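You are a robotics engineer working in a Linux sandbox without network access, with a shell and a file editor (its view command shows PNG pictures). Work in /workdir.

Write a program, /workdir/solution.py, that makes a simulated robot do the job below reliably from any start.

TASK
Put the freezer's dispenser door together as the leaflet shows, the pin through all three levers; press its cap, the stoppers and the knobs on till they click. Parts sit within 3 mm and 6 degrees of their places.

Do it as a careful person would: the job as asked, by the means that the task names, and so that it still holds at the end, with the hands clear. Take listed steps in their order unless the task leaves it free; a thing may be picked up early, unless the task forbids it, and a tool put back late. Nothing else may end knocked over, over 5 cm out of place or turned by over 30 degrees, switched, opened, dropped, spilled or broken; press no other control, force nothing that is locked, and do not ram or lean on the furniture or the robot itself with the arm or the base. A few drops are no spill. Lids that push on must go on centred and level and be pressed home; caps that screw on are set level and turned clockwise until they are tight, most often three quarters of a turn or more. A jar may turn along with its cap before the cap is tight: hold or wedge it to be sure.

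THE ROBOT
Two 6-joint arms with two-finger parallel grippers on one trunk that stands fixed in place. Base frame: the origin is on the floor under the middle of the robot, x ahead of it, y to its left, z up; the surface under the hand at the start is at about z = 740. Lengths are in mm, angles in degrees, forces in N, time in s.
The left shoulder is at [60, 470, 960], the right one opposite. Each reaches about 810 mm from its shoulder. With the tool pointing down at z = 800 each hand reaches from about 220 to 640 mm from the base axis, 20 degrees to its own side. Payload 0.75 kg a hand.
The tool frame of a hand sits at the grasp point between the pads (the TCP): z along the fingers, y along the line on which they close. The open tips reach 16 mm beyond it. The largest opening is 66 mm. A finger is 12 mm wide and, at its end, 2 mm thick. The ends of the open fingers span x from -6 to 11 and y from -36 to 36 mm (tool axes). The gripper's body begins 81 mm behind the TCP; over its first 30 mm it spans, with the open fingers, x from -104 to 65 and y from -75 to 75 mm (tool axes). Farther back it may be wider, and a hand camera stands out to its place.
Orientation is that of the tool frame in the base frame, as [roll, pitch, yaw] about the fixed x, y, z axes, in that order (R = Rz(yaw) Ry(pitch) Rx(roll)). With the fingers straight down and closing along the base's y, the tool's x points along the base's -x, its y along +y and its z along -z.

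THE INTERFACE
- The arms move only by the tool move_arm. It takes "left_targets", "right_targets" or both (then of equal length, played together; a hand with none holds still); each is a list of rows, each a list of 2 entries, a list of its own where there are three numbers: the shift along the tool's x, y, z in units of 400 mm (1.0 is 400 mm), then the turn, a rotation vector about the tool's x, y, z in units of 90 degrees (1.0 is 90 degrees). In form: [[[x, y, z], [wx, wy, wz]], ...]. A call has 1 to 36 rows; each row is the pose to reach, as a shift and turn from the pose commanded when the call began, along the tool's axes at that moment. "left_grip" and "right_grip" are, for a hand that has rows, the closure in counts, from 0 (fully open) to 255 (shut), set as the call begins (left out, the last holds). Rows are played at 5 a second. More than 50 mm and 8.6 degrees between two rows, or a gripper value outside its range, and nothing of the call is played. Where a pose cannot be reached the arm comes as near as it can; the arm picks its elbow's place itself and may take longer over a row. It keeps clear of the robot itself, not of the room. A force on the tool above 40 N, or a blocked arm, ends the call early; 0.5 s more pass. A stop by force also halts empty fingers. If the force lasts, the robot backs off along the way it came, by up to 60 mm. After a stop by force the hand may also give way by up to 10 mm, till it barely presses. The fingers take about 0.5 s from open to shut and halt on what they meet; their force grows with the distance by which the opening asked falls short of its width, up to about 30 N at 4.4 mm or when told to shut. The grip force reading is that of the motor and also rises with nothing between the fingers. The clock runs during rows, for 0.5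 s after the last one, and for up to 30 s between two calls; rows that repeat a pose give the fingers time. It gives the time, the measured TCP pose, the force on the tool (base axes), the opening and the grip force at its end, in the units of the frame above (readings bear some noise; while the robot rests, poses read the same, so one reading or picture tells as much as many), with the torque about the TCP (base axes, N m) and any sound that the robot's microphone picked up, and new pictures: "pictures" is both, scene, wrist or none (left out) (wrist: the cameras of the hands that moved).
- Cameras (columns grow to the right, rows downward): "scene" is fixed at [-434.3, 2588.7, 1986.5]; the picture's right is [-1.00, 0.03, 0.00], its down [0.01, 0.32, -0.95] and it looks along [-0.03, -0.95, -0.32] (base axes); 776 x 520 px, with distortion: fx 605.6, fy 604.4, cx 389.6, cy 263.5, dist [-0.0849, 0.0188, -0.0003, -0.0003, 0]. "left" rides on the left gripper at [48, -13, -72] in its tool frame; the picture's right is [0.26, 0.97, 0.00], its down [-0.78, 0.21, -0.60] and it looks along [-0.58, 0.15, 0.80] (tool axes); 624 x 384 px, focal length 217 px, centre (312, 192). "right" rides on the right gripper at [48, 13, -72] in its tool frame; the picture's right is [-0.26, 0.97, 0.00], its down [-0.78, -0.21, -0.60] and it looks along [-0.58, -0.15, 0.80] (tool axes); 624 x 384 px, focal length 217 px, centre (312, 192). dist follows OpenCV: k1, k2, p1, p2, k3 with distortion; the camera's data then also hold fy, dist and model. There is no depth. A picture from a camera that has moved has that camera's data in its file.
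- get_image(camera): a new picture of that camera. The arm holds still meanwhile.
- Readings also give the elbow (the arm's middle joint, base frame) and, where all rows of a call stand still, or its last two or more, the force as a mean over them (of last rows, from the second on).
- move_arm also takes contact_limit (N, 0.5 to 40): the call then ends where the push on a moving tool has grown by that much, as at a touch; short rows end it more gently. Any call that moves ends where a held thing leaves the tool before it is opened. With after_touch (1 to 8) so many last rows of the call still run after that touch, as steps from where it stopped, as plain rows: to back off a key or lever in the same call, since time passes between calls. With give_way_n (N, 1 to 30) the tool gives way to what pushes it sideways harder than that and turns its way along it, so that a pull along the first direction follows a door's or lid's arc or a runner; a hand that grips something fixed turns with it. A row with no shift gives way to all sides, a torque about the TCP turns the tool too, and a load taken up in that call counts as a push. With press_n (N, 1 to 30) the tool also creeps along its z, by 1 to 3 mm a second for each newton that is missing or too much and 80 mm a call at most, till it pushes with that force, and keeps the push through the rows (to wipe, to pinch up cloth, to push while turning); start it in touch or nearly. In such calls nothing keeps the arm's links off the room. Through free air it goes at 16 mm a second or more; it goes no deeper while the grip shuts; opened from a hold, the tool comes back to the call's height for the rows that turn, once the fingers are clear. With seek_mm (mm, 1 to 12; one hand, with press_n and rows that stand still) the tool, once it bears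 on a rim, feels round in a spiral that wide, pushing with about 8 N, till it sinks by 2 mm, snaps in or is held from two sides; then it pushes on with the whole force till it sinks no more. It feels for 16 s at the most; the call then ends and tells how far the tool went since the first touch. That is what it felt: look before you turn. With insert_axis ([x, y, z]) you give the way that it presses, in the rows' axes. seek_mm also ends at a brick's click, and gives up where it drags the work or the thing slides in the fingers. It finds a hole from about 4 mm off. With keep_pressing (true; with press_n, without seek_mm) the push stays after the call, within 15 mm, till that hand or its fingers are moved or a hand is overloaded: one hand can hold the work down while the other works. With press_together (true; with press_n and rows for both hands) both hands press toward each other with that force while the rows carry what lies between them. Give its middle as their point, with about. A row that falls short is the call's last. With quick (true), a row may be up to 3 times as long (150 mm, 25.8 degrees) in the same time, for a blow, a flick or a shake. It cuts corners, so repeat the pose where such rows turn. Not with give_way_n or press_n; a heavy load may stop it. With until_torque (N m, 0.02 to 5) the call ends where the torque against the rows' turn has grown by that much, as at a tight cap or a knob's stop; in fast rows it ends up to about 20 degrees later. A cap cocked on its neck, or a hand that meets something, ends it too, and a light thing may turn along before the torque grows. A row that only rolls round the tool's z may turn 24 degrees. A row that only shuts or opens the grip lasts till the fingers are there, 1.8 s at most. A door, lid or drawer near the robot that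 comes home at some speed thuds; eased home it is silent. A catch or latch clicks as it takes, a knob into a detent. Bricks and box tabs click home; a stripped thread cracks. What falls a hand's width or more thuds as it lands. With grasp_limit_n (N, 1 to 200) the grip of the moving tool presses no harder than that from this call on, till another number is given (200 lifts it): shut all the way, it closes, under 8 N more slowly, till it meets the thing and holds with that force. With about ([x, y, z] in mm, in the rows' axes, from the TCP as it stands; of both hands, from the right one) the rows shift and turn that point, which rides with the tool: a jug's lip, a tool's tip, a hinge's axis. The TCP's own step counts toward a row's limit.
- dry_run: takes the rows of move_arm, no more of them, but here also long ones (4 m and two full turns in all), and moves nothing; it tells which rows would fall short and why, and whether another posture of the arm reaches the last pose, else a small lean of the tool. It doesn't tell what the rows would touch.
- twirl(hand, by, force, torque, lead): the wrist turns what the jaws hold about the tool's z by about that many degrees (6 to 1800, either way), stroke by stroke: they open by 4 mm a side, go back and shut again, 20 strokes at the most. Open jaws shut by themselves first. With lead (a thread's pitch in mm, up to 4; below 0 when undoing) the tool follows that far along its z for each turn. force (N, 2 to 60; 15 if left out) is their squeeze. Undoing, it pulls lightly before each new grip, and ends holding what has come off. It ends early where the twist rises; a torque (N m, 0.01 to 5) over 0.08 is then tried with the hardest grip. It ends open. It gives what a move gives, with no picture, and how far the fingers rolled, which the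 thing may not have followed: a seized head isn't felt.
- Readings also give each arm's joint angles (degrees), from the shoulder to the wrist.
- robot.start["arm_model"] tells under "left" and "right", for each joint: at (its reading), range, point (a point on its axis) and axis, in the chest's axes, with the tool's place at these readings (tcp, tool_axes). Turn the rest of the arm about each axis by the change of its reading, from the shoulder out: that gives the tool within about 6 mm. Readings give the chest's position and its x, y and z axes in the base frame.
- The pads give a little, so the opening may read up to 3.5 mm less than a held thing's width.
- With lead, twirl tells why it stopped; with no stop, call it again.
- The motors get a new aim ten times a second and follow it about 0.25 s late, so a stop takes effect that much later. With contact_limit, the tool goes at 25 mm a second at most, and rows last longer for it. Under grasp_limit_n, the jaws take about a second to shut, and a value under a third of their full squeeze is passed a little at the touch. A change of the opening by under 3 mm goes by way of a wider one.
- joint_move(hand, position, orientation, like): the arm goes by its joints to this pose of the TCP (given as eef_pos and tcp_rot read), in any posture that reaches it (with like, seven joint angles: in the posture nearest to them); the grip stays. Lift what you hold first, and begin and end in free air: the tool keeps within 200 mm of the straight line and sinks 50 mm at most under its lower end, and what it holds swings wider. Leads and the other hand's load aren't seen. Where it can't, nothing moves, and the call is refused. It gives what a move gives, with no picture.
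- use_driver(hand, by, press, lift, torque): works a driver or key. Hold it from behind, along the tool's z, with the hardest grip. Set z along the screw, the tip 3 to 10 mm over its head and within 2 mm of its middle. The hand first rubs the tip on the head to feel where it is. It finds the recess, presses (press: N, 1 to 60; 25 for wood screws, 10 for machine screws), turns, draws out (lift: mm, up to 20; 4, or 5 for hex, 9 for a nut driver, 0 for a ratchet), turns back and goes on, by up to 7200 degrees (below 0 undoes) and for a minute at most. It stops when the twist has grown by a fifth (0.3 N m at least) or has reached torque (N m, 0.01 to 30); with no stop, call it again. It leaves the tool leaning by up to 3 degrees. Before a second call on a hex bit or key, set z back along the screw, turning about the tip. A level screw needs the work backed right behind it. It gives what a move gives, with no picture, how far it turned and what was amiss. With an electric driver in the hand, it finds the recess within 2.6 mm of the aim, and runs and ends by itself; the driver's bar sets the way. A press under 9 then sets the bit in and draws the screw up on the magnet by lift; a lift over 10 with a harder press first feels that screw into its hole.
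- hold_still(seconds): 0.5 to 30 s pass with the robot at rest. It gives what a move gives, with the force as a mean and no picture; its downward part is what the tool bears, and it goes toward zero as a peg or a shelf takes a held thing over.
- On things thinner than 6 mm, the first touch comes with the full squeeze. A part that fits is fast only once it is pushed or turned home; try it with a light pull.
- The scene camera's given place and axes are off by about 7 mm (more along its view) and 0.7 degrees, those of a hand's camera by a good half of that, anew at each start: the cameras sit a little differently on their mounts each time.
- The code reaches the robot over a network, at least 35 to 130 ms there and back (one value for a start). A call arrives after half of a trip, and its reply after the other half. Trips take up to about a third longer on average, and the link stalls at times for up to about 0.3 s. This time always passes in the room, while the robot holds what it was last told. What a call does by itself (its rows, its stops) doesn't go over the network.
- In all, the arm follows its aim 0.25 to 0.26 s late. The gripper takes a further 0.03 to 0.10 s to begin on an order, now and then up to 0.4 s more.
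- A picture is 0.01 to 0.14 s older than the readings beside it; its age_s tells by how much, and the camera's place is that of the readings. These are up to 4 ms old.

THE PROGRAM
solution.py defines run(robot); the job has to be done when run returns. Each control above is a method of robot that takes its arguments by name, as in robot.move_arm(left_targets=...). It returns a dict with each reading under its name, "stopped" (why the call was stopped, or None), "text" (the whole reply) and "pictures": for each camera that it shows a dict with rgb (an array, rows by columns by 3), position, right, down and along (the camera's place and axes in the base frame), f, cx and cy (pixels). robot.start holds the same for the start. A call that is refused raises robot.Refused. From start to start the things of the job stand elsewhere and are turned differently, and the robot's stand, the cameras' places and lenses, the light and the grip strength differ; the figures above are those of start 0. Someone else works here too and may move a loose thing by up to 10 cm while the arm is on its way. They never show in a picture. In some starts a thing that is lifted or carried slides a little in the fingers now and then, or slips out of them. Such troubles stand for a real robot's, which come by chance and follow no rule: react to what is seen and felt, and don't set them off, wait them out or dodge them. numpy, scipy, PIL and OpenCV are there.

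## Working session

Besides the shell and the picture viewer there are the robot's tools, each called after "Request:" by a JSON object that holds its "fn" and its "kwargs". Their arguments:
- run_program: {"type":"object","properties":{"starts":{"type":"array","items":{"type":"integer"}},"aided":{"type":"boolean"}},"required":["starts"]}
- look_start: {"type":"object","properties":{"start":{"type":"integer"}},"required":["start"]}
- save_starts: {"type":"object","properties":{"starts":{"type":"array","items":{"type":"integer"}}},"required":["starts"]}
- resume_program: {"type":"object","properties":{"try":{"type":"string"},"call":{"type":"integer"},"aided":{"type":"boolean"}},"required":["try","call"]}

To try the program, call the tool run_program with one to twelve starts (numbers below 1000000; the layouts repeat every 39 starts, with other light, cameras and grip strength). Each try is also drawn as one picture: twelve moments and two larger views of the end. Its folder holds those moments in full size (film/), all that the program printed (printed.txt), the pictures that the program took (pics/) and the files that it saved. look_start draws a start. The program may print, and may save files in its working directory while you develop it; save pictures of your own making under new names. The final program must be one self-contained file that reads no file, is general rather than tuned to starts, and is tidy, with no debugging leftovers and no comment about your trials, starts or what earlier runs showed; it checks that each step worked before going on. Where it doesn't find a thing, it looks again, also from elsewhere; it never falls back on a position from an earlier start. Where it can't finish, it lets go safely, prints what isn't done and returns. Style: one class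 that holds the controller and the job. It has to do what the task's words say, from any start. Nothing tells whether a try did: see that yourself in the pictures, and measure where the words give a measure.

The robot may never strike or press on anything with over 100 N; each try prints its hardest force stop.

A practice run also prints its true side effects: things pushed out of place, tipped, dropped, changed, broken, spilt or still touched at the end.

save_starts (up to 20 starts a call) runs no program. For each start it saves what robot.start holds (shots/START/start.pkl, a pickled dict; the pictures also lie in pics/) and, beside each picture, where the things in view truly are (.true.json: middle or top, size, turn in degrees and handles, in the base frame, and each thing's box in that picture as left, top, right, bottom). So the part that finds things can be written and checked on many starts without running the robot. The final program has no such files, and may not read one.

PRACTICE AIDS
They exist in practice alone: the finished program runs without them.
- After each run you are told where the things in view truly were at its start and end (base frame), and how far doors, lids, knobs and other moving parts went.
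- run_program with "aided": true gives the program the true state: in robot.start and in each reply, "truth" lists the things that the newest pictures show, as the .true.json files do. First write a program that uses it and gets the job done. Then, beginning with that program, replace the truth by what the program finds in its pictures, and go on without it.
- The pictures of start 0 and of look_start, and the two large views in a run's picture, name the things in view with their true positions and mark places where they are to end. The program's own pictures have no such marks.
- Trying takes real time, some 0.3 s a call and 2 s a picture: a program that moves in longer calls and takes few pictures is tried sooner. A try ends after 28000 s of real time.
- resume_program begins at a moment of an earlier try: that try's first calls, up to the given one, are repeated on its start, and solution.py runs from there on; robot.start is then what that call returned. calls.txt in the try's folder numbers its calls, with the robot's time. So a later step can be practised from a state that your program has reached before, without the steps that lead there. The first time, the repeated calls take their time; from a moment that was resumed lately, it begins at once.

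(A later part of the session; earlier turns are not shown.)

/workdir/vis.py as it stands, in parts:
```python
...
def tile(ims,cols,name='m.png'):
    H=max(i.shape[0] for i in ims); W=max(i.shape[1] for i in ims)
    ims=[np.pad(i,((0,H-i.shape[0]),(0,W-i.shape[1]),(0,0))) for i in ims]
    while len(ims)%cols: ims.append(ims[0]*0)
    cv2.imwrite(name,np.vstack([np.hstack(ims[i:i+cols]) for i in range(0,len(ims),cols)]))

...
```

```bash
cd /workdir && cat doorfit.py partfit.py fingerfit.py kin0.py solution.py; ls runs v
```

```text
from vis import *
P=dict(xF=-45,xB=20,yb=100,zb=785,zt=846,px1=32,py=122,pz0=748,pz1=852,bx=-2.6,by=55,br=14.5,sx=6.3,sy=84,sr=6.5,hx=-32,hz=857,er=13,e1=12,e2=43,e3=67,e4=76,hr=6,
 wx0=-53,wx1=19,wy0=100.5,wy1=108.5,wz=797,fy=76,fx=-45.5,qF=-65,qB=65,qy=150,qz=743,cF=-49,cB=51,cy=140,cr=4.5,kx0=33,kx1=41,ky=108,rb=1.5,rp=3)
def build(p):
    g=type('o',(),p); s=Shape()
    s.box((g.xF,-g.yb,g.zb),(g.xB+1,g.yb,g.zt),g.rb,pol=1,skip=[(0,1),(2,1)],n=(20,60,20))
    s.line((g.xF+g.rb,-98,g.zt-g.rb),(g.xF+g.rb,-78,g.zt-g.rb),(-1,0,1),g.rb,pol=1,n=6)
    s.line((g.xF+g.rb,98,g.zt-g.rb),(g.xF+g.rb,78,g.zt-g.rb),(-1,0,1),g.rb,pol=1,n=6)
    s.box((g.xB,-g.py,g.pz0),(g.px1,g.py,g.pz1),g.rp,pol=1,n=(3,80,34))
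    s.box((g.qF,-g.qy,740),(g.qB,g.qy,g.qz),0,n=(40,90,1))
    for y in (-1,0,1): s.ring((g.bx,y*g.by,g.zt),2,g.br,1,crease=True,out=-1,n=48)
    for k in (-1,1):
        s.line((g.xF+2,k*(g.yb-g.rb),g.zt-g.rb),(g.xB,k*(g.yb-g.rb),g.zt-g.rb),(0,k,1),g.rb,pol=1,n=20)
        s.ring((g.sx,k*g.sy,g.zt),2,g.sr,1,crease=True,out=-1,n=24)
        for a,b in ((g.e1,g.e2),(g.e3,g.e4)):
            s.cyl((g.hx,0,g.hz),1,g.er-.5,k*a,k*b); s.box((g.hx-g.er,k*a,840),(g.hx+g.er,k*b,g.hz),1,edges=False)
            s.side((g.hx,0,g.hz),1,g.er,g.er,k*(a+1),k*(b-1),n=8)
            for y,u in ((a,-k),(b,k)):
                s.ring((g.hx,k*y,g.hz),1,g.er,u,1,crease=True,span=(-90,90),n=16)
                s.ring((g.hx,k*y,g.hz),1,g.hr,u,crease=True,out=-1,n=20)
                for q in (-1,1): s.line((g.hx+q*(g.er-1),k*y-u,g.zt+1),(g.hx+q*(g.er-1),k*y-u,g.hz),(q,u,0),1,crease=True,n=4)
        s.box((g.wx0,k*g.wy0,g.qz),(g.wx1,k*g.wy1,g.wz),0,crease=True,skip=[(2,-1)],n=(24,3,17))
        s.box((g.wx0,k*g.fy,g.qz),(g.fx,k*g.wy0,g.wz),0,crease=True,skip=[(2,-1),(1,k)],n=(3,8,17))
        s.box((g.kx0,k*80,g.qz),(g.kx1,k*g.ky,g.wz),0,skip=[(2,-1),(1,-k)],n=(3,8,17))
        for x in (g.cF,g.cB): s.ring((x,k*g.cy,g.qz+1),2,g.cr,1,crease=True,n=16)
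    s.E=None
    return s.done()

def b2(p):
    s=build(p); s.E[:,:3]-=[0,0,800]
    s.boxes=[(a-[0,0,800],b-[0,0,800],r) for a,b,r in s.boxes]; s.cyls=[(c-[0,0,800],k,r,a,b) for c,k,r,a,b in s.cyls]; return s
if __name__=='__main__':
    L=pickle.load(open('runs/005_start0/log.pkl','rb')); B=pickle.load(open('ba0.pkl','rb'))
    P.update(hx=-35,er=12,xF=-47,zb=778,wz=794,wx0=-56,fx=-47.5,fy=78,pz1=849,px1=33,kx0=33.5,kx1=42,ky=115,wy1=110,qF=-66,qB=64)
    for a,b in ((13,14),(15,14),(19,17),(20,16),(23,21),(29,30),(32,30)): B[a]=B[b]
    views=[];Ts=[]
    for i,d in B.items():
        h=L[i]['hand']; v=View(L[i]['pictures'][h],cv2.imread(f'mask_{h}.png',0)>0); views.append(v)
        Ts.append(inv(pose(v.given[:3,3]+d[:3],turn(d[3:])@v.given[:3,:3]))@pose((469,0,800)))
    _,Ts[8:]=bundle(b2,P,[],views[8:],Ts[8:],sigs=(8,6,4,3,2))
    free=[k for k in P if k not in ('py','rb','rp','bx','zt','kx0')]
    P,Ts=bundle(b2,P,free,views,Ts,sigs=(2.5,2,1.5,1,.7,.7))
    print({k:round(float(v),1) for k,v in P.items()})
    pickle.dump((P,dict(zip(B,Ts))),open('doorfit.pkl','wb'))
    tile([draw(views[j],[(b2(P),Ts[j])],2,(130,90,510,384)) for j in (0,3,5,6)],2)
from vis import *
O=(0,0,0)
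def drum(s,r0,r1,z0,z1,f0=0,f1=0,c=O,crease=True):
    s.side(c,2,r0,r1,z0+f0,z1-f1,n=14); s.cyl(c,2,min(r0,r1),z0+.3*(f0 or 0),z1-.3*(f1 or 0))
def rim(s,r,z,up,f=0,c=O,crease=True): s.ring(np.array(c)+[0,0,z],2,r,up,f,crease=crease,n=32)
def valve(p):
    g=type('o',(),p); s=Shape()
    drum(s,g.r,g.r,0,g.z1,2,.5); rim(s,g.r,0,-1,g.f0); rim(s,g.r,g.z1,1,.5)
    drum(s,g.rn,g.rn,g.z1,g.z2); drum(s,g.rh,g.rh,g.z2,88,.5,1); rim(s,g.rh,g.z2,-1,.5); rim(s,g.rh,88,1,g.f1,crease=False)
    return s.done()
def stopper(p):
    g=type('o',(),p); s=Shape()
    drum(s,g.r,g.r,0,g.z1,1,0); rim(s,g.r,0,-1,g.f0)
    drum(s,g.rh,g.rh,g.z1,48,.5,2); rim(s,g.rh,g.z1,-1,.5); rim(s,g.rh,48,1,g.f1,crease=False)
    return s.done()
def knob(p):
    g=type('o',(),p); s=Shape()
    drum(s,g.r0,g.r1,0,g.z1,1,0); rim(s,g.r0,0,-1,g.f0); drum(s,g.r1,g.r2,g.z1,g.z2); drum(s,g.r2,g.r3,g.z2,42)
    for r,z,a in ((g.r2,g.z2,.25),(g.r3,42,2)):
        s.ring((0,0,z),2,r,a,0,n=32); s.rows[-1][:,9]=.93
    return s.done()
def cap(p):
    g=type('o',(),p); s=Shape()
    drum(s,g.r,g.r,0,24,1,1); rim(s,g.r,0,-1,g.f0); rim(s,g.r,24,1,g.f1,crease=False)
    return s.done()
def pin(p):
    g=type('o',(),p); s=Shape()
    drum(s,g.rh,g.rh,0,g.z1,1,1); rim(s,g.rh,0,-1,1); rim(s,g.rh,g.z1,1,1)
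    s.side(O,2,g.r,g.r,g.z1,g.z2,n=80); s.cyl(O,2,g.r,g.z1,g.z2); s.side(O,2,g.r,g.rt,g.z2,196,n=8); rim(s,g.rt,196,1)
    return s.done()
def lever(p):
    g=type('o',(),p); s=Shape(); c=(g.sx,0,0); g.hz=g.hr; g.bz=2*g.hr; hub=(0,0,g.hz)
    drum(s,g.rs,g.rs,g.bz,g.sz,0,.5,c); rim(s,g.rs,g.sz,1,.5,c); drum(s,g.rp,g.rp,g.sz,90,0,1,c); rim(s,g.rp,90,1,1,c,crease=False)
    s.cyl(hub,1,g.hr,-g.w,g.w); s.side(hub,1,g.hr,g.hr,-g.w,g.w,n=10)
    s.box((0,-g.w,0),(g.bx,g.w,g.bz),.5,crease=True,skip=[(0,-1)],n=(8,10,8))
    s.box((g.bx,-g.fw,g.fz0),(g.nx,g.fw,g.fz),.3,crease=True,skip=[(0,-1),(0,1)],n=(6,8,3))
    s.line((g.nx,-g.gap,g.fz),(g.nx,g.gap,g.fz),(1,0,1),crease=True,n=6)
    for k in (-1,1):
        s.ring((0,k*g.w,g.hz),1,g.hr,k,.5,crease=True,span=(180,360),n=18); s.ring((0,k*g.w,g.hz),1,g.cr,k,crease=True,out=-1,n=20)
        s.box((g.nx,k*g.gap,g.fz0),(g.tx,k*g.fw,g.fz),.3,crease=True,skip=[(0,-1),(0,1)],n=(8,3,3))
        for z,u in ((g.fz,1),(g.fz0,-1)):
            s.line((g.tx,k*g.gap,z),(g.ex,k*g.ti,z),(.4,-k,u),crease=True,n=3); s.line((g.tx,k*g.fw,z),(g.ex,k*g.to,z),(.4,k,u),crease=True,n=3); s.line((g.ex,k*g.ti,z),(g.ex,k*g.to,z),(1,0,u),crease=True,n=2)
    return s.done()
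A=pickle.load(open('runs/005_start0/log.pkl','rb')); B=pickle.load(open('runs/006_start0/log.pkl','rb'))
def run(name,build,P,free,obs,boxsz=90):
    views=[];Ts=[]
    for r,W in obs:
        h=r['hand']; v=View(r['pictures'][h],cv2.imread(f'mask_{h}.png',0)>0); views.append(v)
        fix={'right':pose((0,0,0),turn([0,0,0])),'left':pose((0,0,0),turn([0,0,0]))}[h]
        Ts.append(shift_search(v,build(P),inv(v.given)@W,30)[0])
    pr=[.02,.02,.02,.1,.1,.1]
    _,Ts=bundle(build,P,[],views,Ts,sigs=(3,2,1.5,1),prior=pr,quiet=True)
    P,Ts=bundle(build,P,free,views,Ts,sigs=(1.2,1,.7,.7),prior=pr)
    print(name,{k:round(float(v),1) for k,v in P.items()}); ims=[]
    for v,T in zip(views,Ts):
        uv=v.visible(build(P),T)[2]; c=(np.array([623,383])-(uv.min(0)+uv.max(0))/2).astype(int); r=int(max(np.ptp(uv,axis=0))/2+8)
        im=draw(v,[(build(P),T)],4,(max(c[0]-r,0),max(c[1]-r,0),c[0]+r,c[1]+r)); ims.append(cv2.resize(im,(380,380*im.shape[0]//im.shape[1]),interpolation=cv2.INTER_AREA))
    return ims

def knob(p):
    g=type('o',(),p); s=Shape(); s.lathe([(g.r0,0),(g.ra,g.za),(g.r1,g.z1),(12.5,g.z2),(g.r3,g.z3),(g.r4,42)],counts=8); return s.done()
def pin(p):
    g=type('o',(),p); s=Shape(); s.lathe([(9,0),(10,1),(10,g.z1-1),(9,g.z1),(g.r,g.z1),(g.r,g.z2),(min(g.rt,3),196)],counts=30); return s.done()
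if __name__=='__main__':
    ims=[]
    W=pose((313,282,740),Rz(-40+90))@pose((-16,0,0))
    P=dict(sx=8,rs=6,rp=4,sz=76,hr=12,w=11,bx=18,fw=11,fz0=0,fz=8,nx=28.5,gap=5.7,tx=40,ex=44,ti=8,to=9,cr=6)
    ims+=run('lever',lever,P,[k for k in P if k not in('w','cr','hr','fz0','ex')],[(B[i],W) for i in (2,3,4,5,6,9,10,11)])
    tile([ims[k] for k in (1,2,6,7)]+[cv2.resize(cv2.rotate(cv2.imread(f),cv2.ROTATE_180)[b[1]:b[3],b[0]:b[2]],(380,380),interpolation=cv2.INTER_CUBIC) for f,b in (('v/b11.png',(245,250,355,360)),('v/b10.png',(260,240,370,350)),('v/a18.png',(35,220,125,310)),('v/a16.png',(0,250,90,340)))],4)
from vis import *
P=dict(xa=-2.5,xb=7.5,y0=.75,t=1.5,xc=-18.4,yc=.75,xd=20,ydi=.75,yd=12,xd1=20)
def fingers(p,w):
    g=type('o',(),p); s=Shape()
    for k in (-1,1):
        V=lambda x,y,z: np.array([x,k*(w/2+y),z],float)
        A0,B0,B1,A1=V(g.xa,g.y0,16),V(g.xb,g.y0,16),V(g.xb,g.y0+g.t,16),V(g.xa,g.y0+g.t,16)
        C0,D0,D1=V(g.xc,g.yc,-56),V(g.xd,g.ydi,-43),V(g.xd1,g.yd,-43)
        inner,far,near,outer,tip=np.array([0,-k,0.]),unit([-1,0,.22]),unit([1,0,.21]),unit([0,k,.18]),EYE[2]
        for a,b,n1,n2,n in ((A0,A0+(C0-A0)*.75,inner,far,40),(B0,B0+(D0-B0)*.75,inner,near,30),(B1,B1+(D1-B1)*.75,near,outer,30),(A0,B0,inner,tip,8),(B0,B1,near,tip,2)):
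            N=unit(n1+n2); s.line(a,b,N,pol=1,n=n,arc=N@n1)
    return s.done()
def fmask(v,T,w,grow=3):
    m=np.zeros(v.rgb.shape[:2],np.uint8)
    a=np.radians(np.arange(0,360,30))
    blade=[(x,y,z) for x,z,t in ((-2.5,16,2.5),(7.5,16,2.5),(-18.5,-56,14),(20,-43,14),(-10,-64,14)) for y in (.5,t)]
    bulge=[(17.5+11*np.cos(t),y,-53+11*np.sin(t)) for t in a for y in (.5,26)]
    car=[(x,y,z) for x in (-12,24) for y in (.5,20) for z in (-60,-75)]
    for k in (-1,1):
        for V in (blade,bulge,car):
            X=app(T,(np.array(V)+[0,w/2,0])*[1,k,1]); X[:,2]=np.maximum(X[:,2],2)
            cv2.fillConvexPoly(m,cv2.convexHull(v.px(X).round().astype(np.int32)),1)
    return cv2.dilate(m,np.ones((2*grow+1,2*grow+1),np.uint8))>0
def fit(P,free,groups,Ts,sigs,T0):
    P=dict(P); m=len(free); N=m+6*len(groups)
    for sig in sigs:
        for it in range(2):
            H=np.zeros((N,N)); g=np.zeros(N); stat=[]
            for j,(G,T) in enumerate(zip(groups,Ts)):
              for v,wd in G:
                sh=fingers(P,wd); alt=[fingers({**P,k:P[k]+.05},wd) for k in free]
                i,X,uv,n,pol,w0=v.visible(sh,T); at,st=v.peaks(uv,n,pol,int(2.5*sig+1)); e,w=match(np.zeros(len(i)),at,st,sig)
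                eye=inv(T)[:3,3]; J=np.zeros((len(i),N))
                for k,a in enumerate(alt): J[:,k]=((v.px(app(T,a.outline(eye)[0][i]))-uv)*n).sum(1)/.05
                for k in range(6): J[:,m+6*j+k]=((v.px(app(T@step(np.eye(6)[k]*.01),X))-uv)*n).sum(1)/.01
                H+=J.T@(J*w[:,None]); g+=J.T@(w*e); stat.append((w.mean(),np.sqrt((w*e*e).sum()/w.sum())))
            pw=np.r_[np.full(m,.1),np.tile([.1,.1,.1,20,20,20],len(groups))]
            x0=np.r_[np.zeros(m),np.concatenate([delta(inv(T)@t0) for T,t0 in zip(Ts,T0)])]
            d=np.linalg.solve(H+np.diag(pw),g+pw*x0)
            for k,x in zip(free,d): P[k]+=x
            Ts=[T@step(d[m+6*j:][:6]) for j,T in enumerate(Ts)]
    return P,Ts,np.array(stat)
if __name__=='__main__':
    L=pickle.load(open('runs/006_start0/log.pkl','rb'))
    groups=[[(View(L[i]['pictures']['right']),L[i]['right_grip_width']) for i in range(43,48)]]
    T0=[inv(pose(CAMP['right'],camR('right')@turn([.25,.05,-.1])))]; Ts=[inv(pose([44.6,9.8,-72.3],camR('right')@turn([.25,.05,-.1])))]
    P,Ts,st=fit(P,['y0','t','xc','yc','xd','ydi','yd','xd1'],groups,Ts,(6,4,3,2,1.5,1,.7),T0); print({k:round(float(v),2) for k,v in P.items()},st.T,delta(inv(Ts[0])@T0[0]))
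    for s in range(14):
        S=pickle.load(open(f'shots/{s}/start.pkl','rb'))
        for h in ('left','right'):
            v=View(S['pictures'][h]); groups.append([(v,S[h+'_grip_width'])]); T0.append(inv(v.given)@pose(S[h+'_eef_pos'],rpy(S[h+'_tcp_rot'])))
    _,T1,st=fit(P,[],groups[1:],T0[1:],(14,10,7,5,3,2,1.5),T0[1:]); Ts+=T1
    P,Ts,st=fit(P,['xa','y0','t','xc','yc','xd','ydi','yd','xd1'],groups,Ts,(2,1.5,1,.7),T0); print({k:round(float(v),2) for k,v in P.items()},st.T)
    D=np.array([np.r_[inv(T)[:3,3]-inv(t)[:3,3],angle(inv(T)[:3,:3]@t[:3,:3])] for T,t in zip(Ts,T0)]); print(D.mean(0),D.std(0),np.abs(D).max(0))
    ims=[]
    for j,k in ((0,0),(0,2),(0,4),(1,0),(4,0),(7,0)):
        v,w=groups[j][k]; im=draw(v,[(fingers(P,w),Ts[j])],1); m=cv2.rotate(fmask(v,Ts[j],w).astype(np.uint8),cv2.ROTATE_180)
        cv2.drawContours(im,cv2.findContours(m,cv2.RETR_LIST,1)[0],-1,(0,0,255),1); ims.append(im[:300])
    tile(ims,2)
from vis import *
from scipy.optimize import least_squares
P,Ts=pickle.load(open('doorfit.pkl','rb')); L=pickle.load(open('runs/005_start0/log.pkl','rb'))
h='right'; mount=None
data=[]
for i,T in Ts.items():
    if L[i]['hand']!=h: continue
    Wc=pose((469+3.4,0,800))@inv(T); r=L[i]
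    q=ik(h,r[h+'_eef_pos'],rpy(r[h+'_tcp_rot'])); v=View(r['pictures'][h]); M=inv(pose(*fk(h,q)))@v.given
    data.append((i,q,Wc,M))
M0=data[0][3]@pose(); M0[:3,3]+=[-4+.8,-3.5,1.3]
J=[0,1,3,4,5,6]
def res(x,show=False):
    o=[]
    for i,q,Wc,M in data:
        qq=q.copy(); qq[J]+=x[:6]; T=pose(*fk(h,qq))@M0@step(np.r_[0,0,0,x[6:9]]); e=np.r_[T[:3,3]-Wc[:3,3]+x[9:12],angle(T[:3,:3]@Wc[:3,:3].T)]
        if show: print(i,q,e)
        o+=list(e*[1,1,1,4,4,4])
    return np.r_[o,x[6:9]/.4,x[9:12]/1]
r=least_squares(res,np.zeros(12)); print(r.x); res(r.x,True)
import sys; sys.path.insert(0,'/workdir')
from lib import *
J=[0,1,3,4,5,6]
def run(robot):
    c=C(robot)
    def sync(h,p,R):
        r=robot.joint_move(hand=h,position=list(map(float,p)),orientation=list(Rot.from_matrix(R).as_euler('xyz',degrees=True)))
        c.cmd[h]=(np.array(p,float),R); r['hand']=h; r['cmd']=c.cmd[h]; r['tag']='sync'; c.log.append(r); return r
    def goq(h,q,tag,pic=None,hold=0,n=None):
        r=c.go(h,*fk(h,q),pic=pic,hold=hold); r['tag']=tag; return r
    sync('left',[330,330,1010],DOWN)
    h='right'; p=np.array([440,-60,930.]); R=ori(45,25); sync(h,p,R); q0=ik(h,p,R)
    for j,amp in ((5,1.5),(1,2.5),(3,2.5),(0,1)):
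        e=np.eye(7)[j]; goq(h,q0,'x')
        for a in list(np.arange(1,13))+list(np.arange(11,-8,-1)): goq(h,q0+e*a*amp/12,f'j{j+1}')
    for n,d in (('rad',Rz(45)[:,0]),('z',np.array([0,0,1.]))):
        goq(h,q0,'x')
        for a in list(np.arange(1,16))+list(np.arange(14,-15,-1)): c.go(h,p+d*a*(1 if n=='rad' else 1.5),R,pic=None,hold=0)['tag']=n
    for k in range(8):
        c.go(h,p+[0,0,30],R,pic=None,hold=0)['tag']='x'; c.go(h,p,R,pic=None,hold=0,step=10)['tag']='rep'
    c.save()
runs:
002_start1
004_start0
005_start0
006_start0
007_start0
007_start6
008_start0

v:
a11.png
a13.png
a14.png
a15.png
a16.png
a17.png
a18.png
a19.png
a2.png
a20.png
a21.png
a22.png
a23.png
a24.png
a25.png
a26.png
a27.png
a29.png
a3.png
a30.png
a31.png
a32.png
a4.png
a5.png
a6.png
a7.png
a8.png
a9.png
b10.png
b11.png
b15.png
b16.png
b19.png
b2.png
b20.png
b25.png
b28.png
b29.png
b3.png
b33.png
b35.png
b37.png
b39.png
b4.png
b40.png
b41.png
b42.png
b43.png
b44.png
b45.png
b46.png
b47.png
b5.png
b6.png
b9.png
```

```bash
cd /workdir && cat mont.py crop.py dump.py lay.py tab.py fr.py; python3 -c "
import pickle
A=pickle.load(open('allp.pkl','rb'))
for t in A[0]: print(t)
"; python3 - <<'E'
import cv2,numpy as np
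ims=[cv2.resize(cv2.rotate(cv2.imread(f'/workdir/v/{n}.png'),cv2.ROTATE_180),None,fx=1.25,fy=1.25) for n in ('a6','a14','a17','a25','b10','b29')]
cv2.imwrite('/workdir/m.png',np.vstack([np.hstack(ims[i:i+2]) for i in (0,2,4)]))
E
```

```text
import sys,cv2,numpy as np
# usage: mont.py out cols scale files...
out,cols,sc=sys.argv[1],int(sys.argv[2]),float(sys.argv[3])
ims=[]
for f in sys.argv[4:]:
    im=cv2.imread(f); im=cv2.rotate(im,cv2.ROTATE_180)
    im=cv2.resize(im,None,fx=sc,fy=sc,interpolation=cv2.INTER_CUBIC if sc>1 else cv2.INTER_AREA)
    cv2.putText(im,f.split('/')[-1][:-4],(4,14),0,0.5,(0,255,255),1); ims.append(im)
while len(ims)%cols: ims.append(ims[0]*0)
cv2.imwrite(out,np.vstack([np.hstack(ims[i:i+cols]) for i in range(0,len(ims),cols)]))
import sys,cv2,numpy as np
# crop.py out cols size file:x0,y0,x1,y1 ...  (upright coordinates)
out,cols,S=sys.argv[1],int(sys.argv[2]),int(sys.argv[3])
ims=[]
for a in sys.argv[4:]:
    f,b=a.split(':'); x0,y0,x1,y1=map(int,b.split(','))
    im=cv2.rotate(cv2.imread(f),cv2.ROTATE_180)[y0:y1,x0:x1]
    s=S/im.shape[1]; im=cv2.resize(im,(S,int(im.shape[0]*s)),interpolation=cv2.INTER_CUBIC); ims.append(im)
H=max(i.shape[0] for i in ims)
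ims=[np.pad(i,((0,H-i.shape[0]),(0,0),(0,0))) for i in ims]
while len(ims)%cols: ims.append(ims[0]*0)
cv2.imwrite(out,np.vstack([np.hstack(ims[i:i+cols]) for i in range(0,len(ims),cols)]))
import sys,pickle,cv2
L=pickle.load(open(sys.argv[1]+'/log.pkl','rb')); o=[]
for i,r in enumerate(L):
    for h,c in r.get('pictures',{}).items():
        cv2.imwrite(f'v/{sys.argv[2]}{i}.png',c['rgb'][:,:,::-1]); o.append(f'{i}{h[0]}')
print(*o)
import pickle,numpy as np,cv2
allp=pickle.load(open('allp.pkl','rb'))
col={'draw lever':(90,90,90),'draw valve':(200,200,200),'twist valve':(255,0,0),'lever knob':(180,105,255),'prime stopper':(0,0,255),'pin cap':(0,180,0)}
im=np.full((750,2*1150//1,3),255,np.uint8)[:,:1200].copy()
def px(x,y): return (int(600-y),int(850-x))
for s,v in allp.items():
    d=[t for t in v if t['name']=='dispenser door'][0]['centre']
    for t in v:
        if t['name'] in col:
            x,y=t['centre'][0]-d[0]+469,t['centre'][1]-d[1]
            cv2.circle(im,px(x,y),5,col[t['name']],-1)
cv2.rectangle(im,px(469+45,122),px(469-45,-122),(0,0,0),2)
cv2.line(im,px(345,-226-98),px(345,-226+98),(0,0,0),3)
cv2.imwrite('lay.png',im)
for s,v in allp.items():
    for t in v:
        if t['name']=='leaflet': print(s,t,[t for t in v if t['name']=='dispenser door'][0]['centre'])
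import itertools
md=[]
for s,v in allp.items():
    P=[t for t in v if t['name'] in col]
    md.append(min((round(float(np.hypot(a['centre'][0]-b['centre'][0],a['centre'][1]-b['centre'][1]))),a['name'],b['name'],s) for a,b in itertools.combinations(P,2)))
print(sorted(md)[:10])
import json,glob,pickle,sys
import numpy as np
allp={}
for s in range(40):
    th={}
    try:
        for c in ('scene','left','right'):
            d=json.load(open(f'shots/{s}/pics/000_{c}.true.json'))
            for t in d['things']:
                th[(t['name'],tuple(t['centre']))]=t
    except Exception as e: continue
    st=pickle.load(open(f'shots/{s}/start.pkl','rb'))
    allp[s]=list(th.values())
    door=[t for t in th.values() if t['name']=='dispenser door'][0]
    pin=[t for t in th.values() if t['name']=='pivot pin']
    print(s,len(th),'door',door['centre'],door['yaw'],'pin',pin[0]['centre'] if pin else None, 'L',st['left_eef_pos'],'R',st['right_eef_pos'], st['pictures']['left']['f'],st['pictures']['right']['f'],'dist' in st['pictures']['left'])
names=sorted({t['name'] for v in allp.values() for t in v})
for n in names:
    P=np.array([t['centre'] for v in allp.values() for t in v if t['name']==n])
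    print(n,len(P),P.min(0),P.max(0),{tuple(t['size']) for v in allp.values() for t in v if t['name']==n},{t['tilt'] for v in allp.values() for t in v if t['name']==n})
pickle.dump(allp,open('allp.pkl','wb'))
from vis import *
J=[0,1,3,4,5,6]
def jac(h,q):
    p,R=fk(h,q); M=[]
    for j in J:
        d=q.copy(); d[j]+=.01; p1,R1=fk(h,d); M.append(np.r_[(p1-p)/1000,np.radians(angle(R1@R.T))]/np.radians(.01))
    return np.array(M).T
def qs(r):
    h=r['hand']; return ik(h,*r['cmd']),ik(h,r[h+'_eef_pos'],rpy(r[h+'_tcp_rot']))
if __name__=='__main__':
  for s in (0,6):
    L=pickle.load(open(f'runs/007_start{s}/log.pkl','rb')); q0=qs(L[1])[0]
    for i,r in enumerate(L):
        if r.get('tag') in ('loop','rest','sync') and s==0 and (i<22 or i%3==0 or i>48):
            h=r['hand']; qc,q=qs(r); tau=jac(h,q).T@np.r_[r[h+'_ft_force'],r[h+'_ft_torque']]
            print(r['tag'][0],round((qc-q0)[0],2),(q-qc)[J],tau)
    X=[];Y=[];D=[];prev=None
    for r in L:
        if r.get('tag') in ('rand','cal'):
            h=r['hand']; qc,q=qs(r)
            if q is None: continue
            X.append((q-qc)[J]); Y.append(jac(h,q).T@np.r_[r[h+'_ft_force'],r[h+'_ft_torque']])
    X=np.array(X);Y=np.array(Y)
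    print('K',[np.polyfit(np.radians(X[:,j]),Y[:,j],1).round(2).tolist() for j in range(6)])
    print('rand range',X[:40].min(0),X[:40].max(0)); print('cal r',X[40:62].min(0),X[40:62].max(0));print('cal l',X[62:].min(0),X[62:].max(0))
{'name': 'draw valve', 'centre': [541.0, 178.0, 784.0], 'size': [26.0, 26.0, 88.0], 'yaw': 156.0, 'tilt': 0, 'foot_top_z': [740.0, 828.0]}
{'name': 'draw lever', 'centre': [661.0, 234.0, 785.0], 'size': [22.0, 56.0, 90.0], 'yaw': -46.0, 'tilt': 0, 'foot_top_z': [740.0, 830.0], 'box': [559, 217, 571, 222]}
{'name': 'twist valve', 'centre': [565.0, 367.0, 784.0], 'size': [26.0, 26.0, 88.0], 'yaw': -74.0, 'tilt': 0, 'foot_top_z': [740.0, 828.0]}
{'name': 'draw lever', 'centre': [461.0, 257.0, 785.0], 'size': [22.0, 56.0, 90.0], 'yaw': -121.0, 'tilt': 0, 'foot_top_z': [740.0, 830.0], 'box': [552, 51, 624, 99]}
{'name': 'draw valve', 'centre': [522.0, 282.0, 784.0], 'size': [26.0, 26.0, 88.0], 'yaw': 99.0, 'tilt': 0, 'foot_top_z': [740.0, 828.0], 'box': [570, 103, 624, 128]}
{'name': 'draw lever', 'centre': [313.0, 282.0, 785.0], 'size': [22.0, 56.0, 90.0], 'yaw': -40.0, 'tilt': 0, 'foot_top_z': [740.0, 830.0]}
{'name': 'pivot pin', 'centre': [345.0, -226.0, 762.0], 'size': [20.0, 20.0, 196.0], 'yaw': 0.0, 'tilt': 90, 'foot_top_z': [751.0, 773.0], 'box': [165, 94, 288, 148]}
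{'name': 'lever knob', 'centre': [621.0, -230.0, 761.0], 'size': [25.0, 25.0, 42.0], 'yaw': 145.0, 'tilt': 0, 'foot_top_z': [740.0, 782.0], 'box': [288, 232, 300, 252]}
{'name': 'lever knob', 'centre': [428.0, -201.0, 761.0], 'size': [25.0, 25.0, 42.0], 'yaw': 148.0, 'tilt': 0, 'foot_top_z': [740.0, 782.0], 'box': [257, 151, 275, 173]}
{'name': 'lever knob', 'centre': [587.0, -360.0, 761.0], 'size': [25.0, 25.0, 42.0], 'yaw': -145.0, 'tilt': 0, 'foot_top_z': [740.0, 782.0]}
{'name': 'prime stopper', 'centre': [594.0, 123.0, 764.0], 'size': [18.0, 18.0, 48.0], 'yaw': 110.0, 'tilt': 0, 'foot_top_z': [740.0, 788.0]}
{'name': 'prime stopper', 'centre': [606.0, -309.0, 764.0], 'size': [18.0, 18.0, 48.0], 'yaw': 151.0, 'tilt': 0, 'foot_top_z': [740.0, 788.0], 'box': [252, 238, 263, 258]}
{'name': 'pin cap', 'centre': [447.0, 406.0, 752.0], 'size': [20.0, 20.0, 24.0], 'yaw': -20.0, 'tilt': 0, 'foot_top_z': [740.0, 764.0]}
{'name': 'dispenser door', 'centre': [469.0, 0.0, 809.0], 'size': [244.0, 90.0, 122.0], 'yaw': -90.0, 'tilt': 0, 'foot_top_z': [748.0, 870.0], 'box': [325, 100, 508, 216]}
```

View /workdir/m.png

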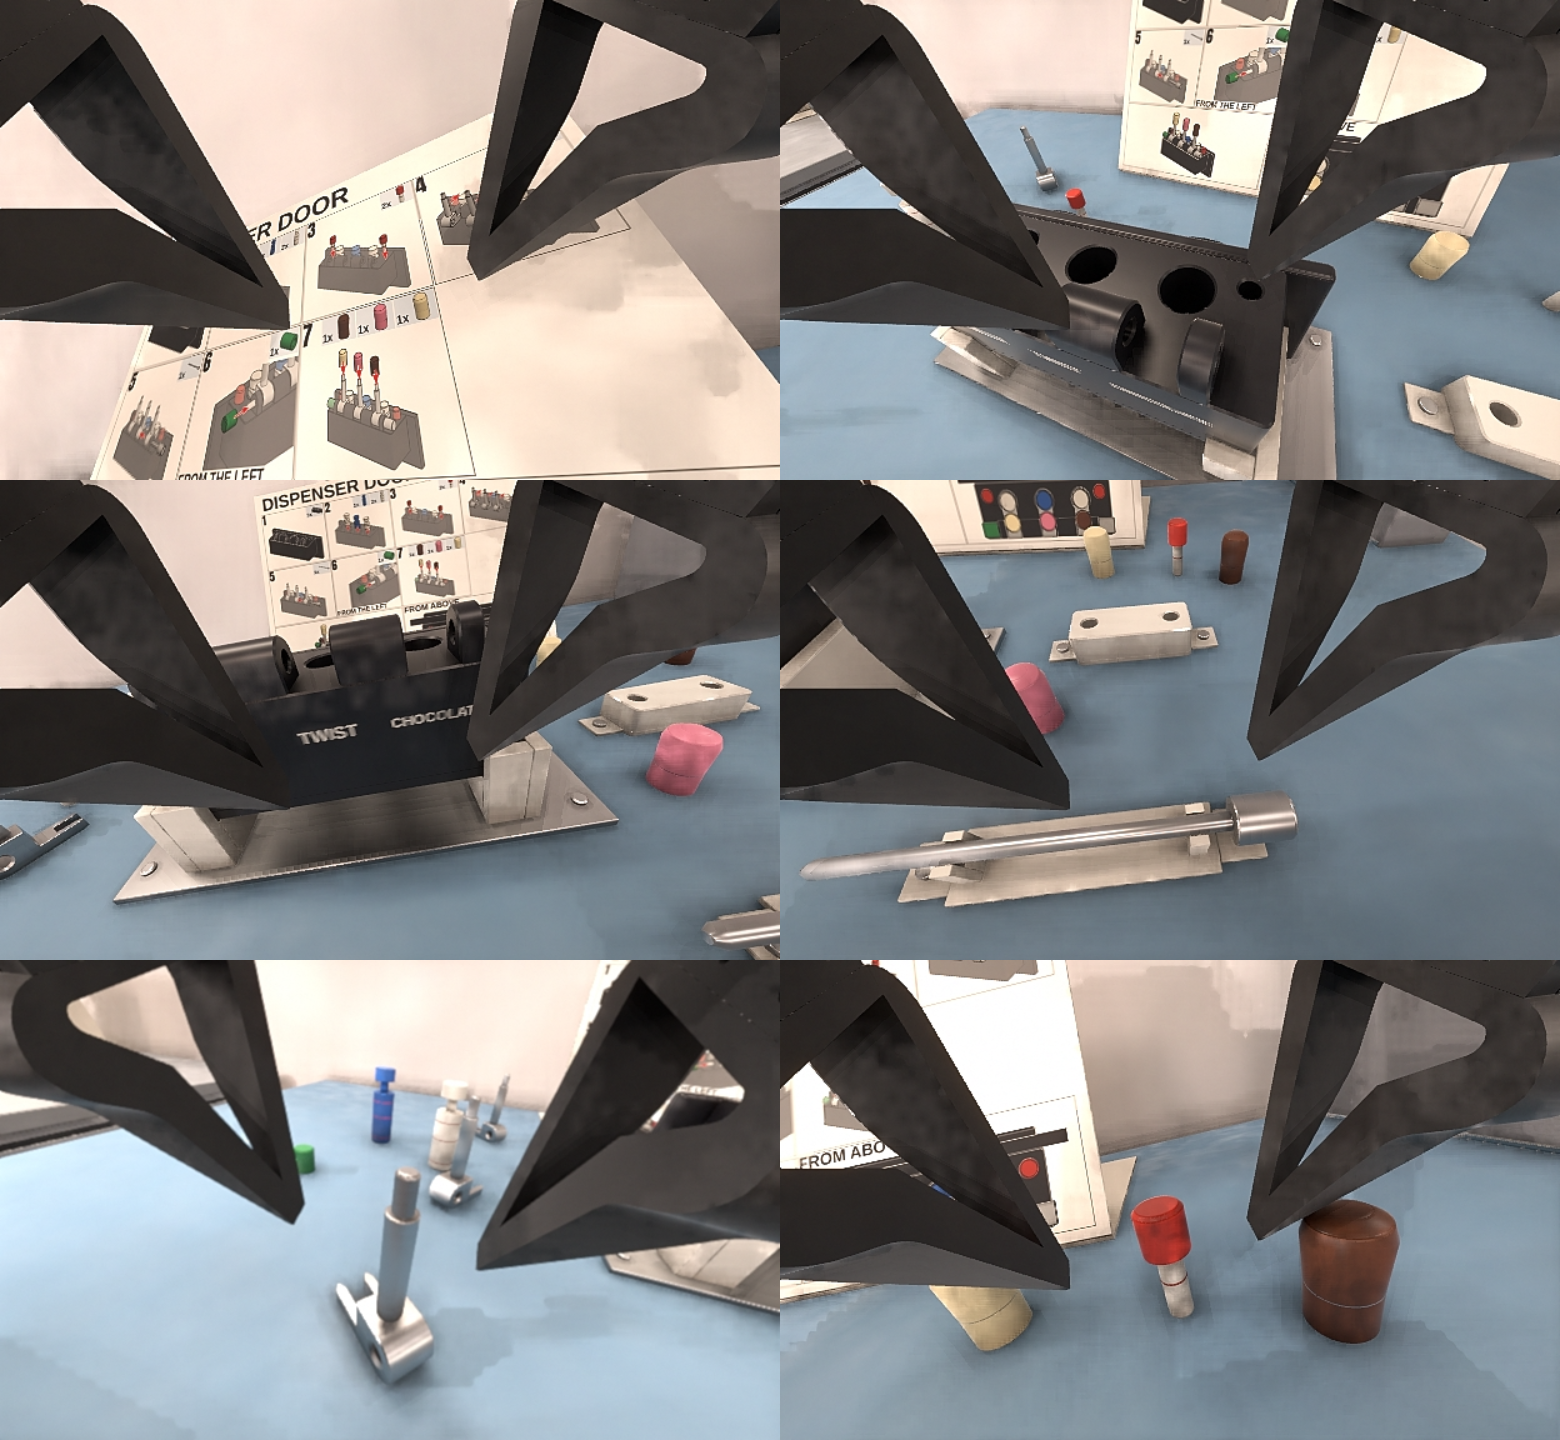

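View /workdir/lay.png

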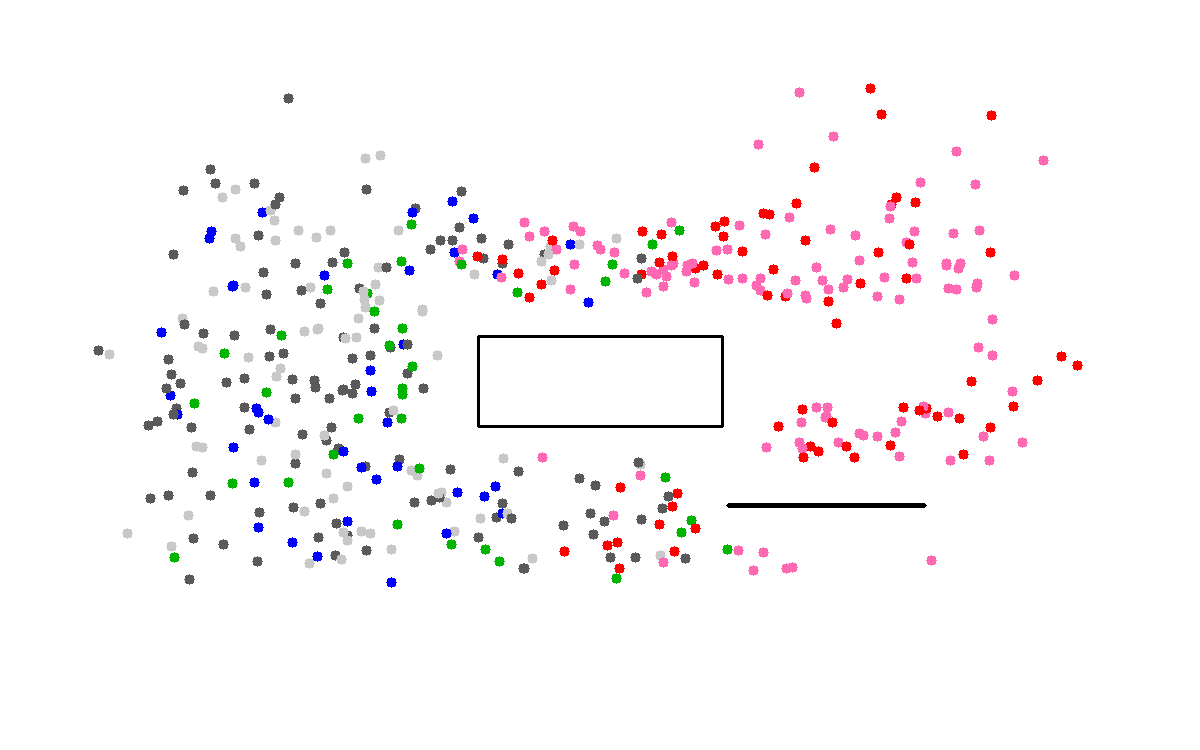

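```bash
cd /workdir && python3 fr.py | tail -n 22; python3 - <<'E'
import pickle,cv2,numpy as np
from vis import tile
L=pickle.load(open('/workdir/runs/007_start0/log.pkl','rb'))
print([(i,r['tag'][0],r['hand'][0]) for i,r in enumerate(L) if r.get('pictures')])
ims=[cv2.resize(cv2.rotate(r['pictures'][h]['rgb'][:,:,::-1],cv2.ROTATE_180),None,fx=.62,fy=.62,interpolation=cv2.INTER_AREA) for r in L if r.get('tag')=='cal' for h in r['pictures']]
tile(ims[0:44:3],4)
print(L[-1]['text'])
E
```

```text
l 0.5 [ 0.33  1.91  0.39  0.08 -0.14  0.08] [ 0.75 -0.57 -2.61  0.29 -1.84  0.04]
l 0.25 [0.24 2.09 0.17 0.31 0.12 0.01] [ 0.24  0.37 -1.27  0.13 -1.21  0.06]
l -0.5 [ 0.17  2.12  0.25  0.43 -0.07 -0.16] [ 0.21 -0.24 -2.44  0.1  -1.83  0.05]
l -1.25 [ 0.28  2.25 -0.17  0.07  0.54  0.17] [-0.21 -0.05 -2.29 -0.01 -1.79  0.09]
l -2.0 [ 0.22  2.21 -0.05  0.31  0.33  0.11] [ 0.22 -0.37 -2.29  0.09 -1.68  0.07]
l -2.25 [ 0.08  1.94  0.34 -0.04 -0.02  0.  ] [ 0.75 -0.62 -2.58  0.2  -1.77  0.05]
l -1.5 [-0.28  1.35  1.07 -0.16 -0.14 -0.49] [ 0.13  0.71  0.87  0.02  0.45 -0.05]
l -0.75 [-0.18  0.67  1.17 -0.55 -0.01  0.16] [ 0.49  0.86  2.    0.12  1.22 -0.06]
l 0.0 [-0.37  0.46  1.19 -0.08 -0.04 -0.21] [-0.09  0.55  2.41 -0.11  1.71 -0.08]
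l 0.75 [-0.4   0.21  1.6  -0.09 -0.44 -0.19] [ 0.33  0.94  2.36  0.02  1.46 -0.09]
l 1.5 [-0.37  0.37  1.39 -0.07 -0.35 -0.2 ] [-0.46  1.28  2.8  -0.25  1.74 -0.09]
l 1.75 [-0.26  0.56  1.05 -0.28  0.07  0.  ] [-0.03  0.88  2.55 -0.13  1.73 -0.1 ]
l 2.0 [-0.33  0.57  1.05 -0.26  0.13  0.02] [-0.14  1.14  2.76 -0.09  1.77 -0.02]
r 2.0 [-0.28  0.58  0.9  -0.15  0.17 -0.07] [-0.14  0.17  1.7  -0.12  1.32 -0.06]
K [[13.95, 0.02], [5.18, 0.1], [185.15, -2.23], [-0.57, 0.02], [-25.87, 0.01], [6.75, 0.0]]
rand range [-0.48  0.13  0.1  -0.29 -0.55 -0.5 ] [0.32 2.13 1.61 0.39 0.4  0.49]
cal r [-0.46  0.3  -0.37 -0.39 -0.35 -0.58] [0.3  2.37 1.59 0.53 0.68 0.42]
cal l [-0.38  0.12 -0.19 -0.49 -0.54 -0.76] [0.44 2.   1.88 0.51 0.7  0.68]
K [[17.54, -0.01], [-4.67, 0.42], [111.41, -1.33], [-2.54, 0.0], [-42.78, 0.02], [6.33, -0.0]]
rand range [-0.49  0.09 -0.49 -0.44 -0.66 -0.8 ] [0.38 2.36 2.07 0.37 0.66 0.79]
cal r [-0.29 -0.12 -0.41 -0.5  -0.71 -0.82] [0.32 2.6  2.04 0.62 0.69 0.82]
cal l [-0.31  0.1  -0.52 -0.8  -0.61 -0.59] [0.59 2.02 1.74 0.32 0.36 1.17]
[(2, 'l', 'r'), (7, 'l', 'r'), (12, 'l', 'r'), (17, 'l', 'r'), (22, 'l', 'r'), (27, 'l', 'r'), (32, 'l', 'r'), (37, 'l', 'r'), (42, 'l', 'r'), (47, 'l', 'r'), (92, 'c', 'r'), (93, 'c', 'r'), (94, 'c', 'r'), (95, 'c', 'r'), (96, 'c', 'r'), (97, 'c', 'r'), (98, 'c', 'r'), (99, 'c', 'r'), (100, 'c', 'r'), (101, 'c', 'r'), (102, 'c', 'r'), (103, 'c', 'r'), (104, 'c', 'r'), (105, 'c', 'r'), (106, 'c', 'r'), (107, 'c', 'r'), (108, 'c', 'r'), (109, 'c', 'r'), (110, 'c', 'r'), (111, 'c', 'r'), (112, 'c', 'r'), (113, 'c', 'r'), (115, 'c', 'l'), (116, 'c', 'l'), (117, 'c', 'l'), (118, 'c', 'l'), (119, 'c', 'l'), (120, 'c', 'l'), (121, 'c', 'l'), (122, 'c', 'l'), (123, 'c', 'l'), (124, 'c', 'l'), (125, 'c', 'l'), (126, 'c', 'l'), (127, 'c',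 'l'), (128, 'c', 'l'), (129, 'c', 'l'), (130, 'c', 'l'), (131, 'c', 'l'), (132, 'c', 'l'), (133, 'c', 'l'), (134, 'c', 'l'), (135, 'c', 'l'), (136, 'c', 'l'), (140, 'b', 'r'), (142, 'b', 'r'), (144, 'b', 'r'), (146, 'b', 'r'), (148, 'b', 'r'), (150, 'b', 'r')]
taken
```

View /workdir/m.png

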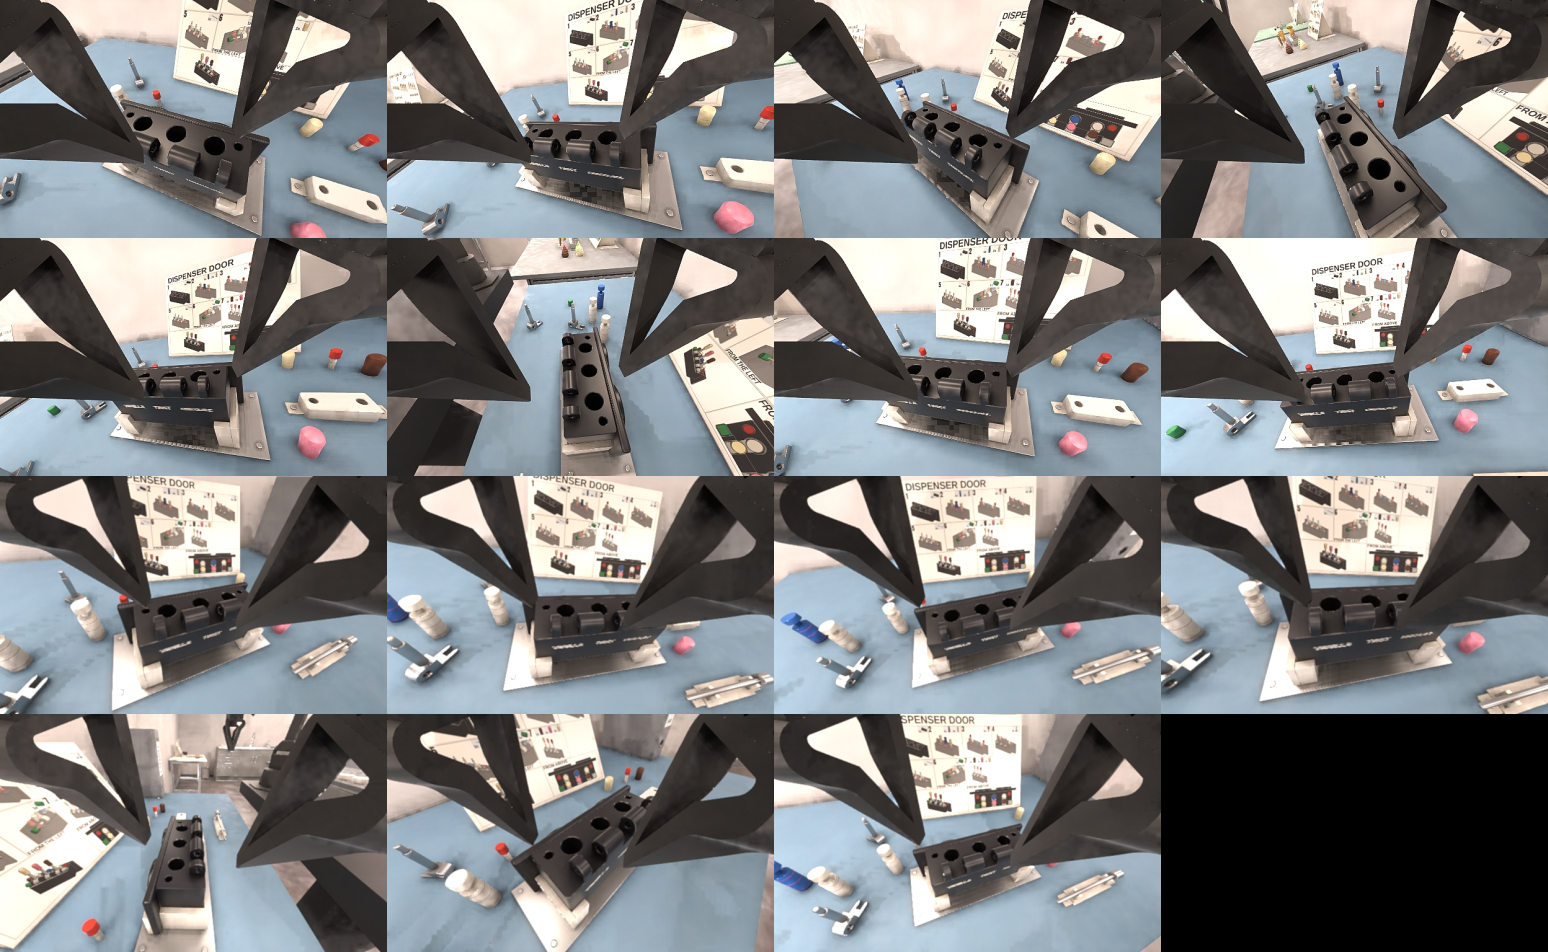

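```bash
cd /workdir && cat > t.py <<'E'
from vis import *
from plot import *
import inspect,plot; print(inspect.getsource(plot))
for s in (0,6):
  L=pickle.load(open(f'runs/007_start{s}/log.pkl','rb'))
  for h in ('left','right'):
    P=[r['pictures'][h]['rgb'] for r in L if r.get('tag')=='cal' and r['hand']==h]
    im=P[3][::-1,::-1].astype(float).mean(2)
    y=30; x0=330 if h=='left' else 130
    xs=np.arange(624); row=im[y]; g=np.abs(np.diff(row)); 
    rng=range(300,470) if h=='left' else range(100,260)
    x=max(rng,key=lambda i:g[i]); print(s,h,row[x-6:x+8].round())
    cv2.imwrite(f'v/mean{s}{h}.png',np.mean(P,0)[:,:,::-1]); cv2.imwrite(f'v/max{s}{h}.png',np.percentile(P[:8],90,axis=0)[:,:,::-1])
E
python3 t.py; python3 mont.py m.png 2 1.1 v/mean0left.png v/max0left.png v/mean6right.png v/max6right.png
```

```text
import numpy as np,cv2
def panel(series,W=400,H=260,title='',lines=False):
    im=np.full((H,W,3),255,np.uint8); X=np.concatenate([s[0] for s in series]); Y=np.concatenate([s[1] for s in series])
    x0,x1,y0,y1=X.min(),X.max()+1e-9,Y.min(),Y.max()+1e-9
    f=lambda x,y:(int(35+(x-x0)/(x1-x0)*(W-45)),int(H-20-(y-y0)/(y1-y0)*(H-40)))
    for t in np.linspace(y0,y1,5): cv2.line(im,f(x0,t),f(x1,t),(225,225,225)); cv2.putText(im,f'{t:.2f}',(0,f(x0,t)[1]),0,.33,(0,0,0))
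    for t in np.linspace(x0,x1,5): cv2.line(im,f(t,y0),f(t,y1),(225,225,225)); cv2.putText(im,f'{t:.1f}',(f(t,y0)[0]-12,H-5),0,.33,(0,0,0))
    for k,(x,y) in enumerate(series):
        c=[(255,0,0),(0,0,255),(0,150,0),(0,140,255),(150,0,150),(100,100,0)][k%6]; P=[f(a,b) for a,b in zip(x,y)]
        for p in P: cv2.circle(im,p,2,c,-1)
        if lines:
            for p,q in zip(P,P[1:]): cv2.line(im,p,q,c,1,cv2.LINE_AA)
    cv2.putText(im,title,(45,12),0,.45,(0,0,0)); return im

0 left [212. 212. 211. 213. 212. 212. 213. 216. 215. 214. 214. 214. 212. 212.]
0 right [ 55.  55.  55.  54.  54.  40.  47. 255. 254. 251. 251. 250. 251. 250.]
6 left [192. 192. 192. 193. 192. 192. 194. 191. 194. 194. 194. 193. 194. 194.]
6 right [189. 246. 240. 241. 252. 213.  40. 255. 250. 255.  44. 223.  90.  66.][ WARN:0@0.277] global loadsave.cpp:1063 imwrite_ Unsupported depth image for selected encoder is fallbacked to CV_8U.
```

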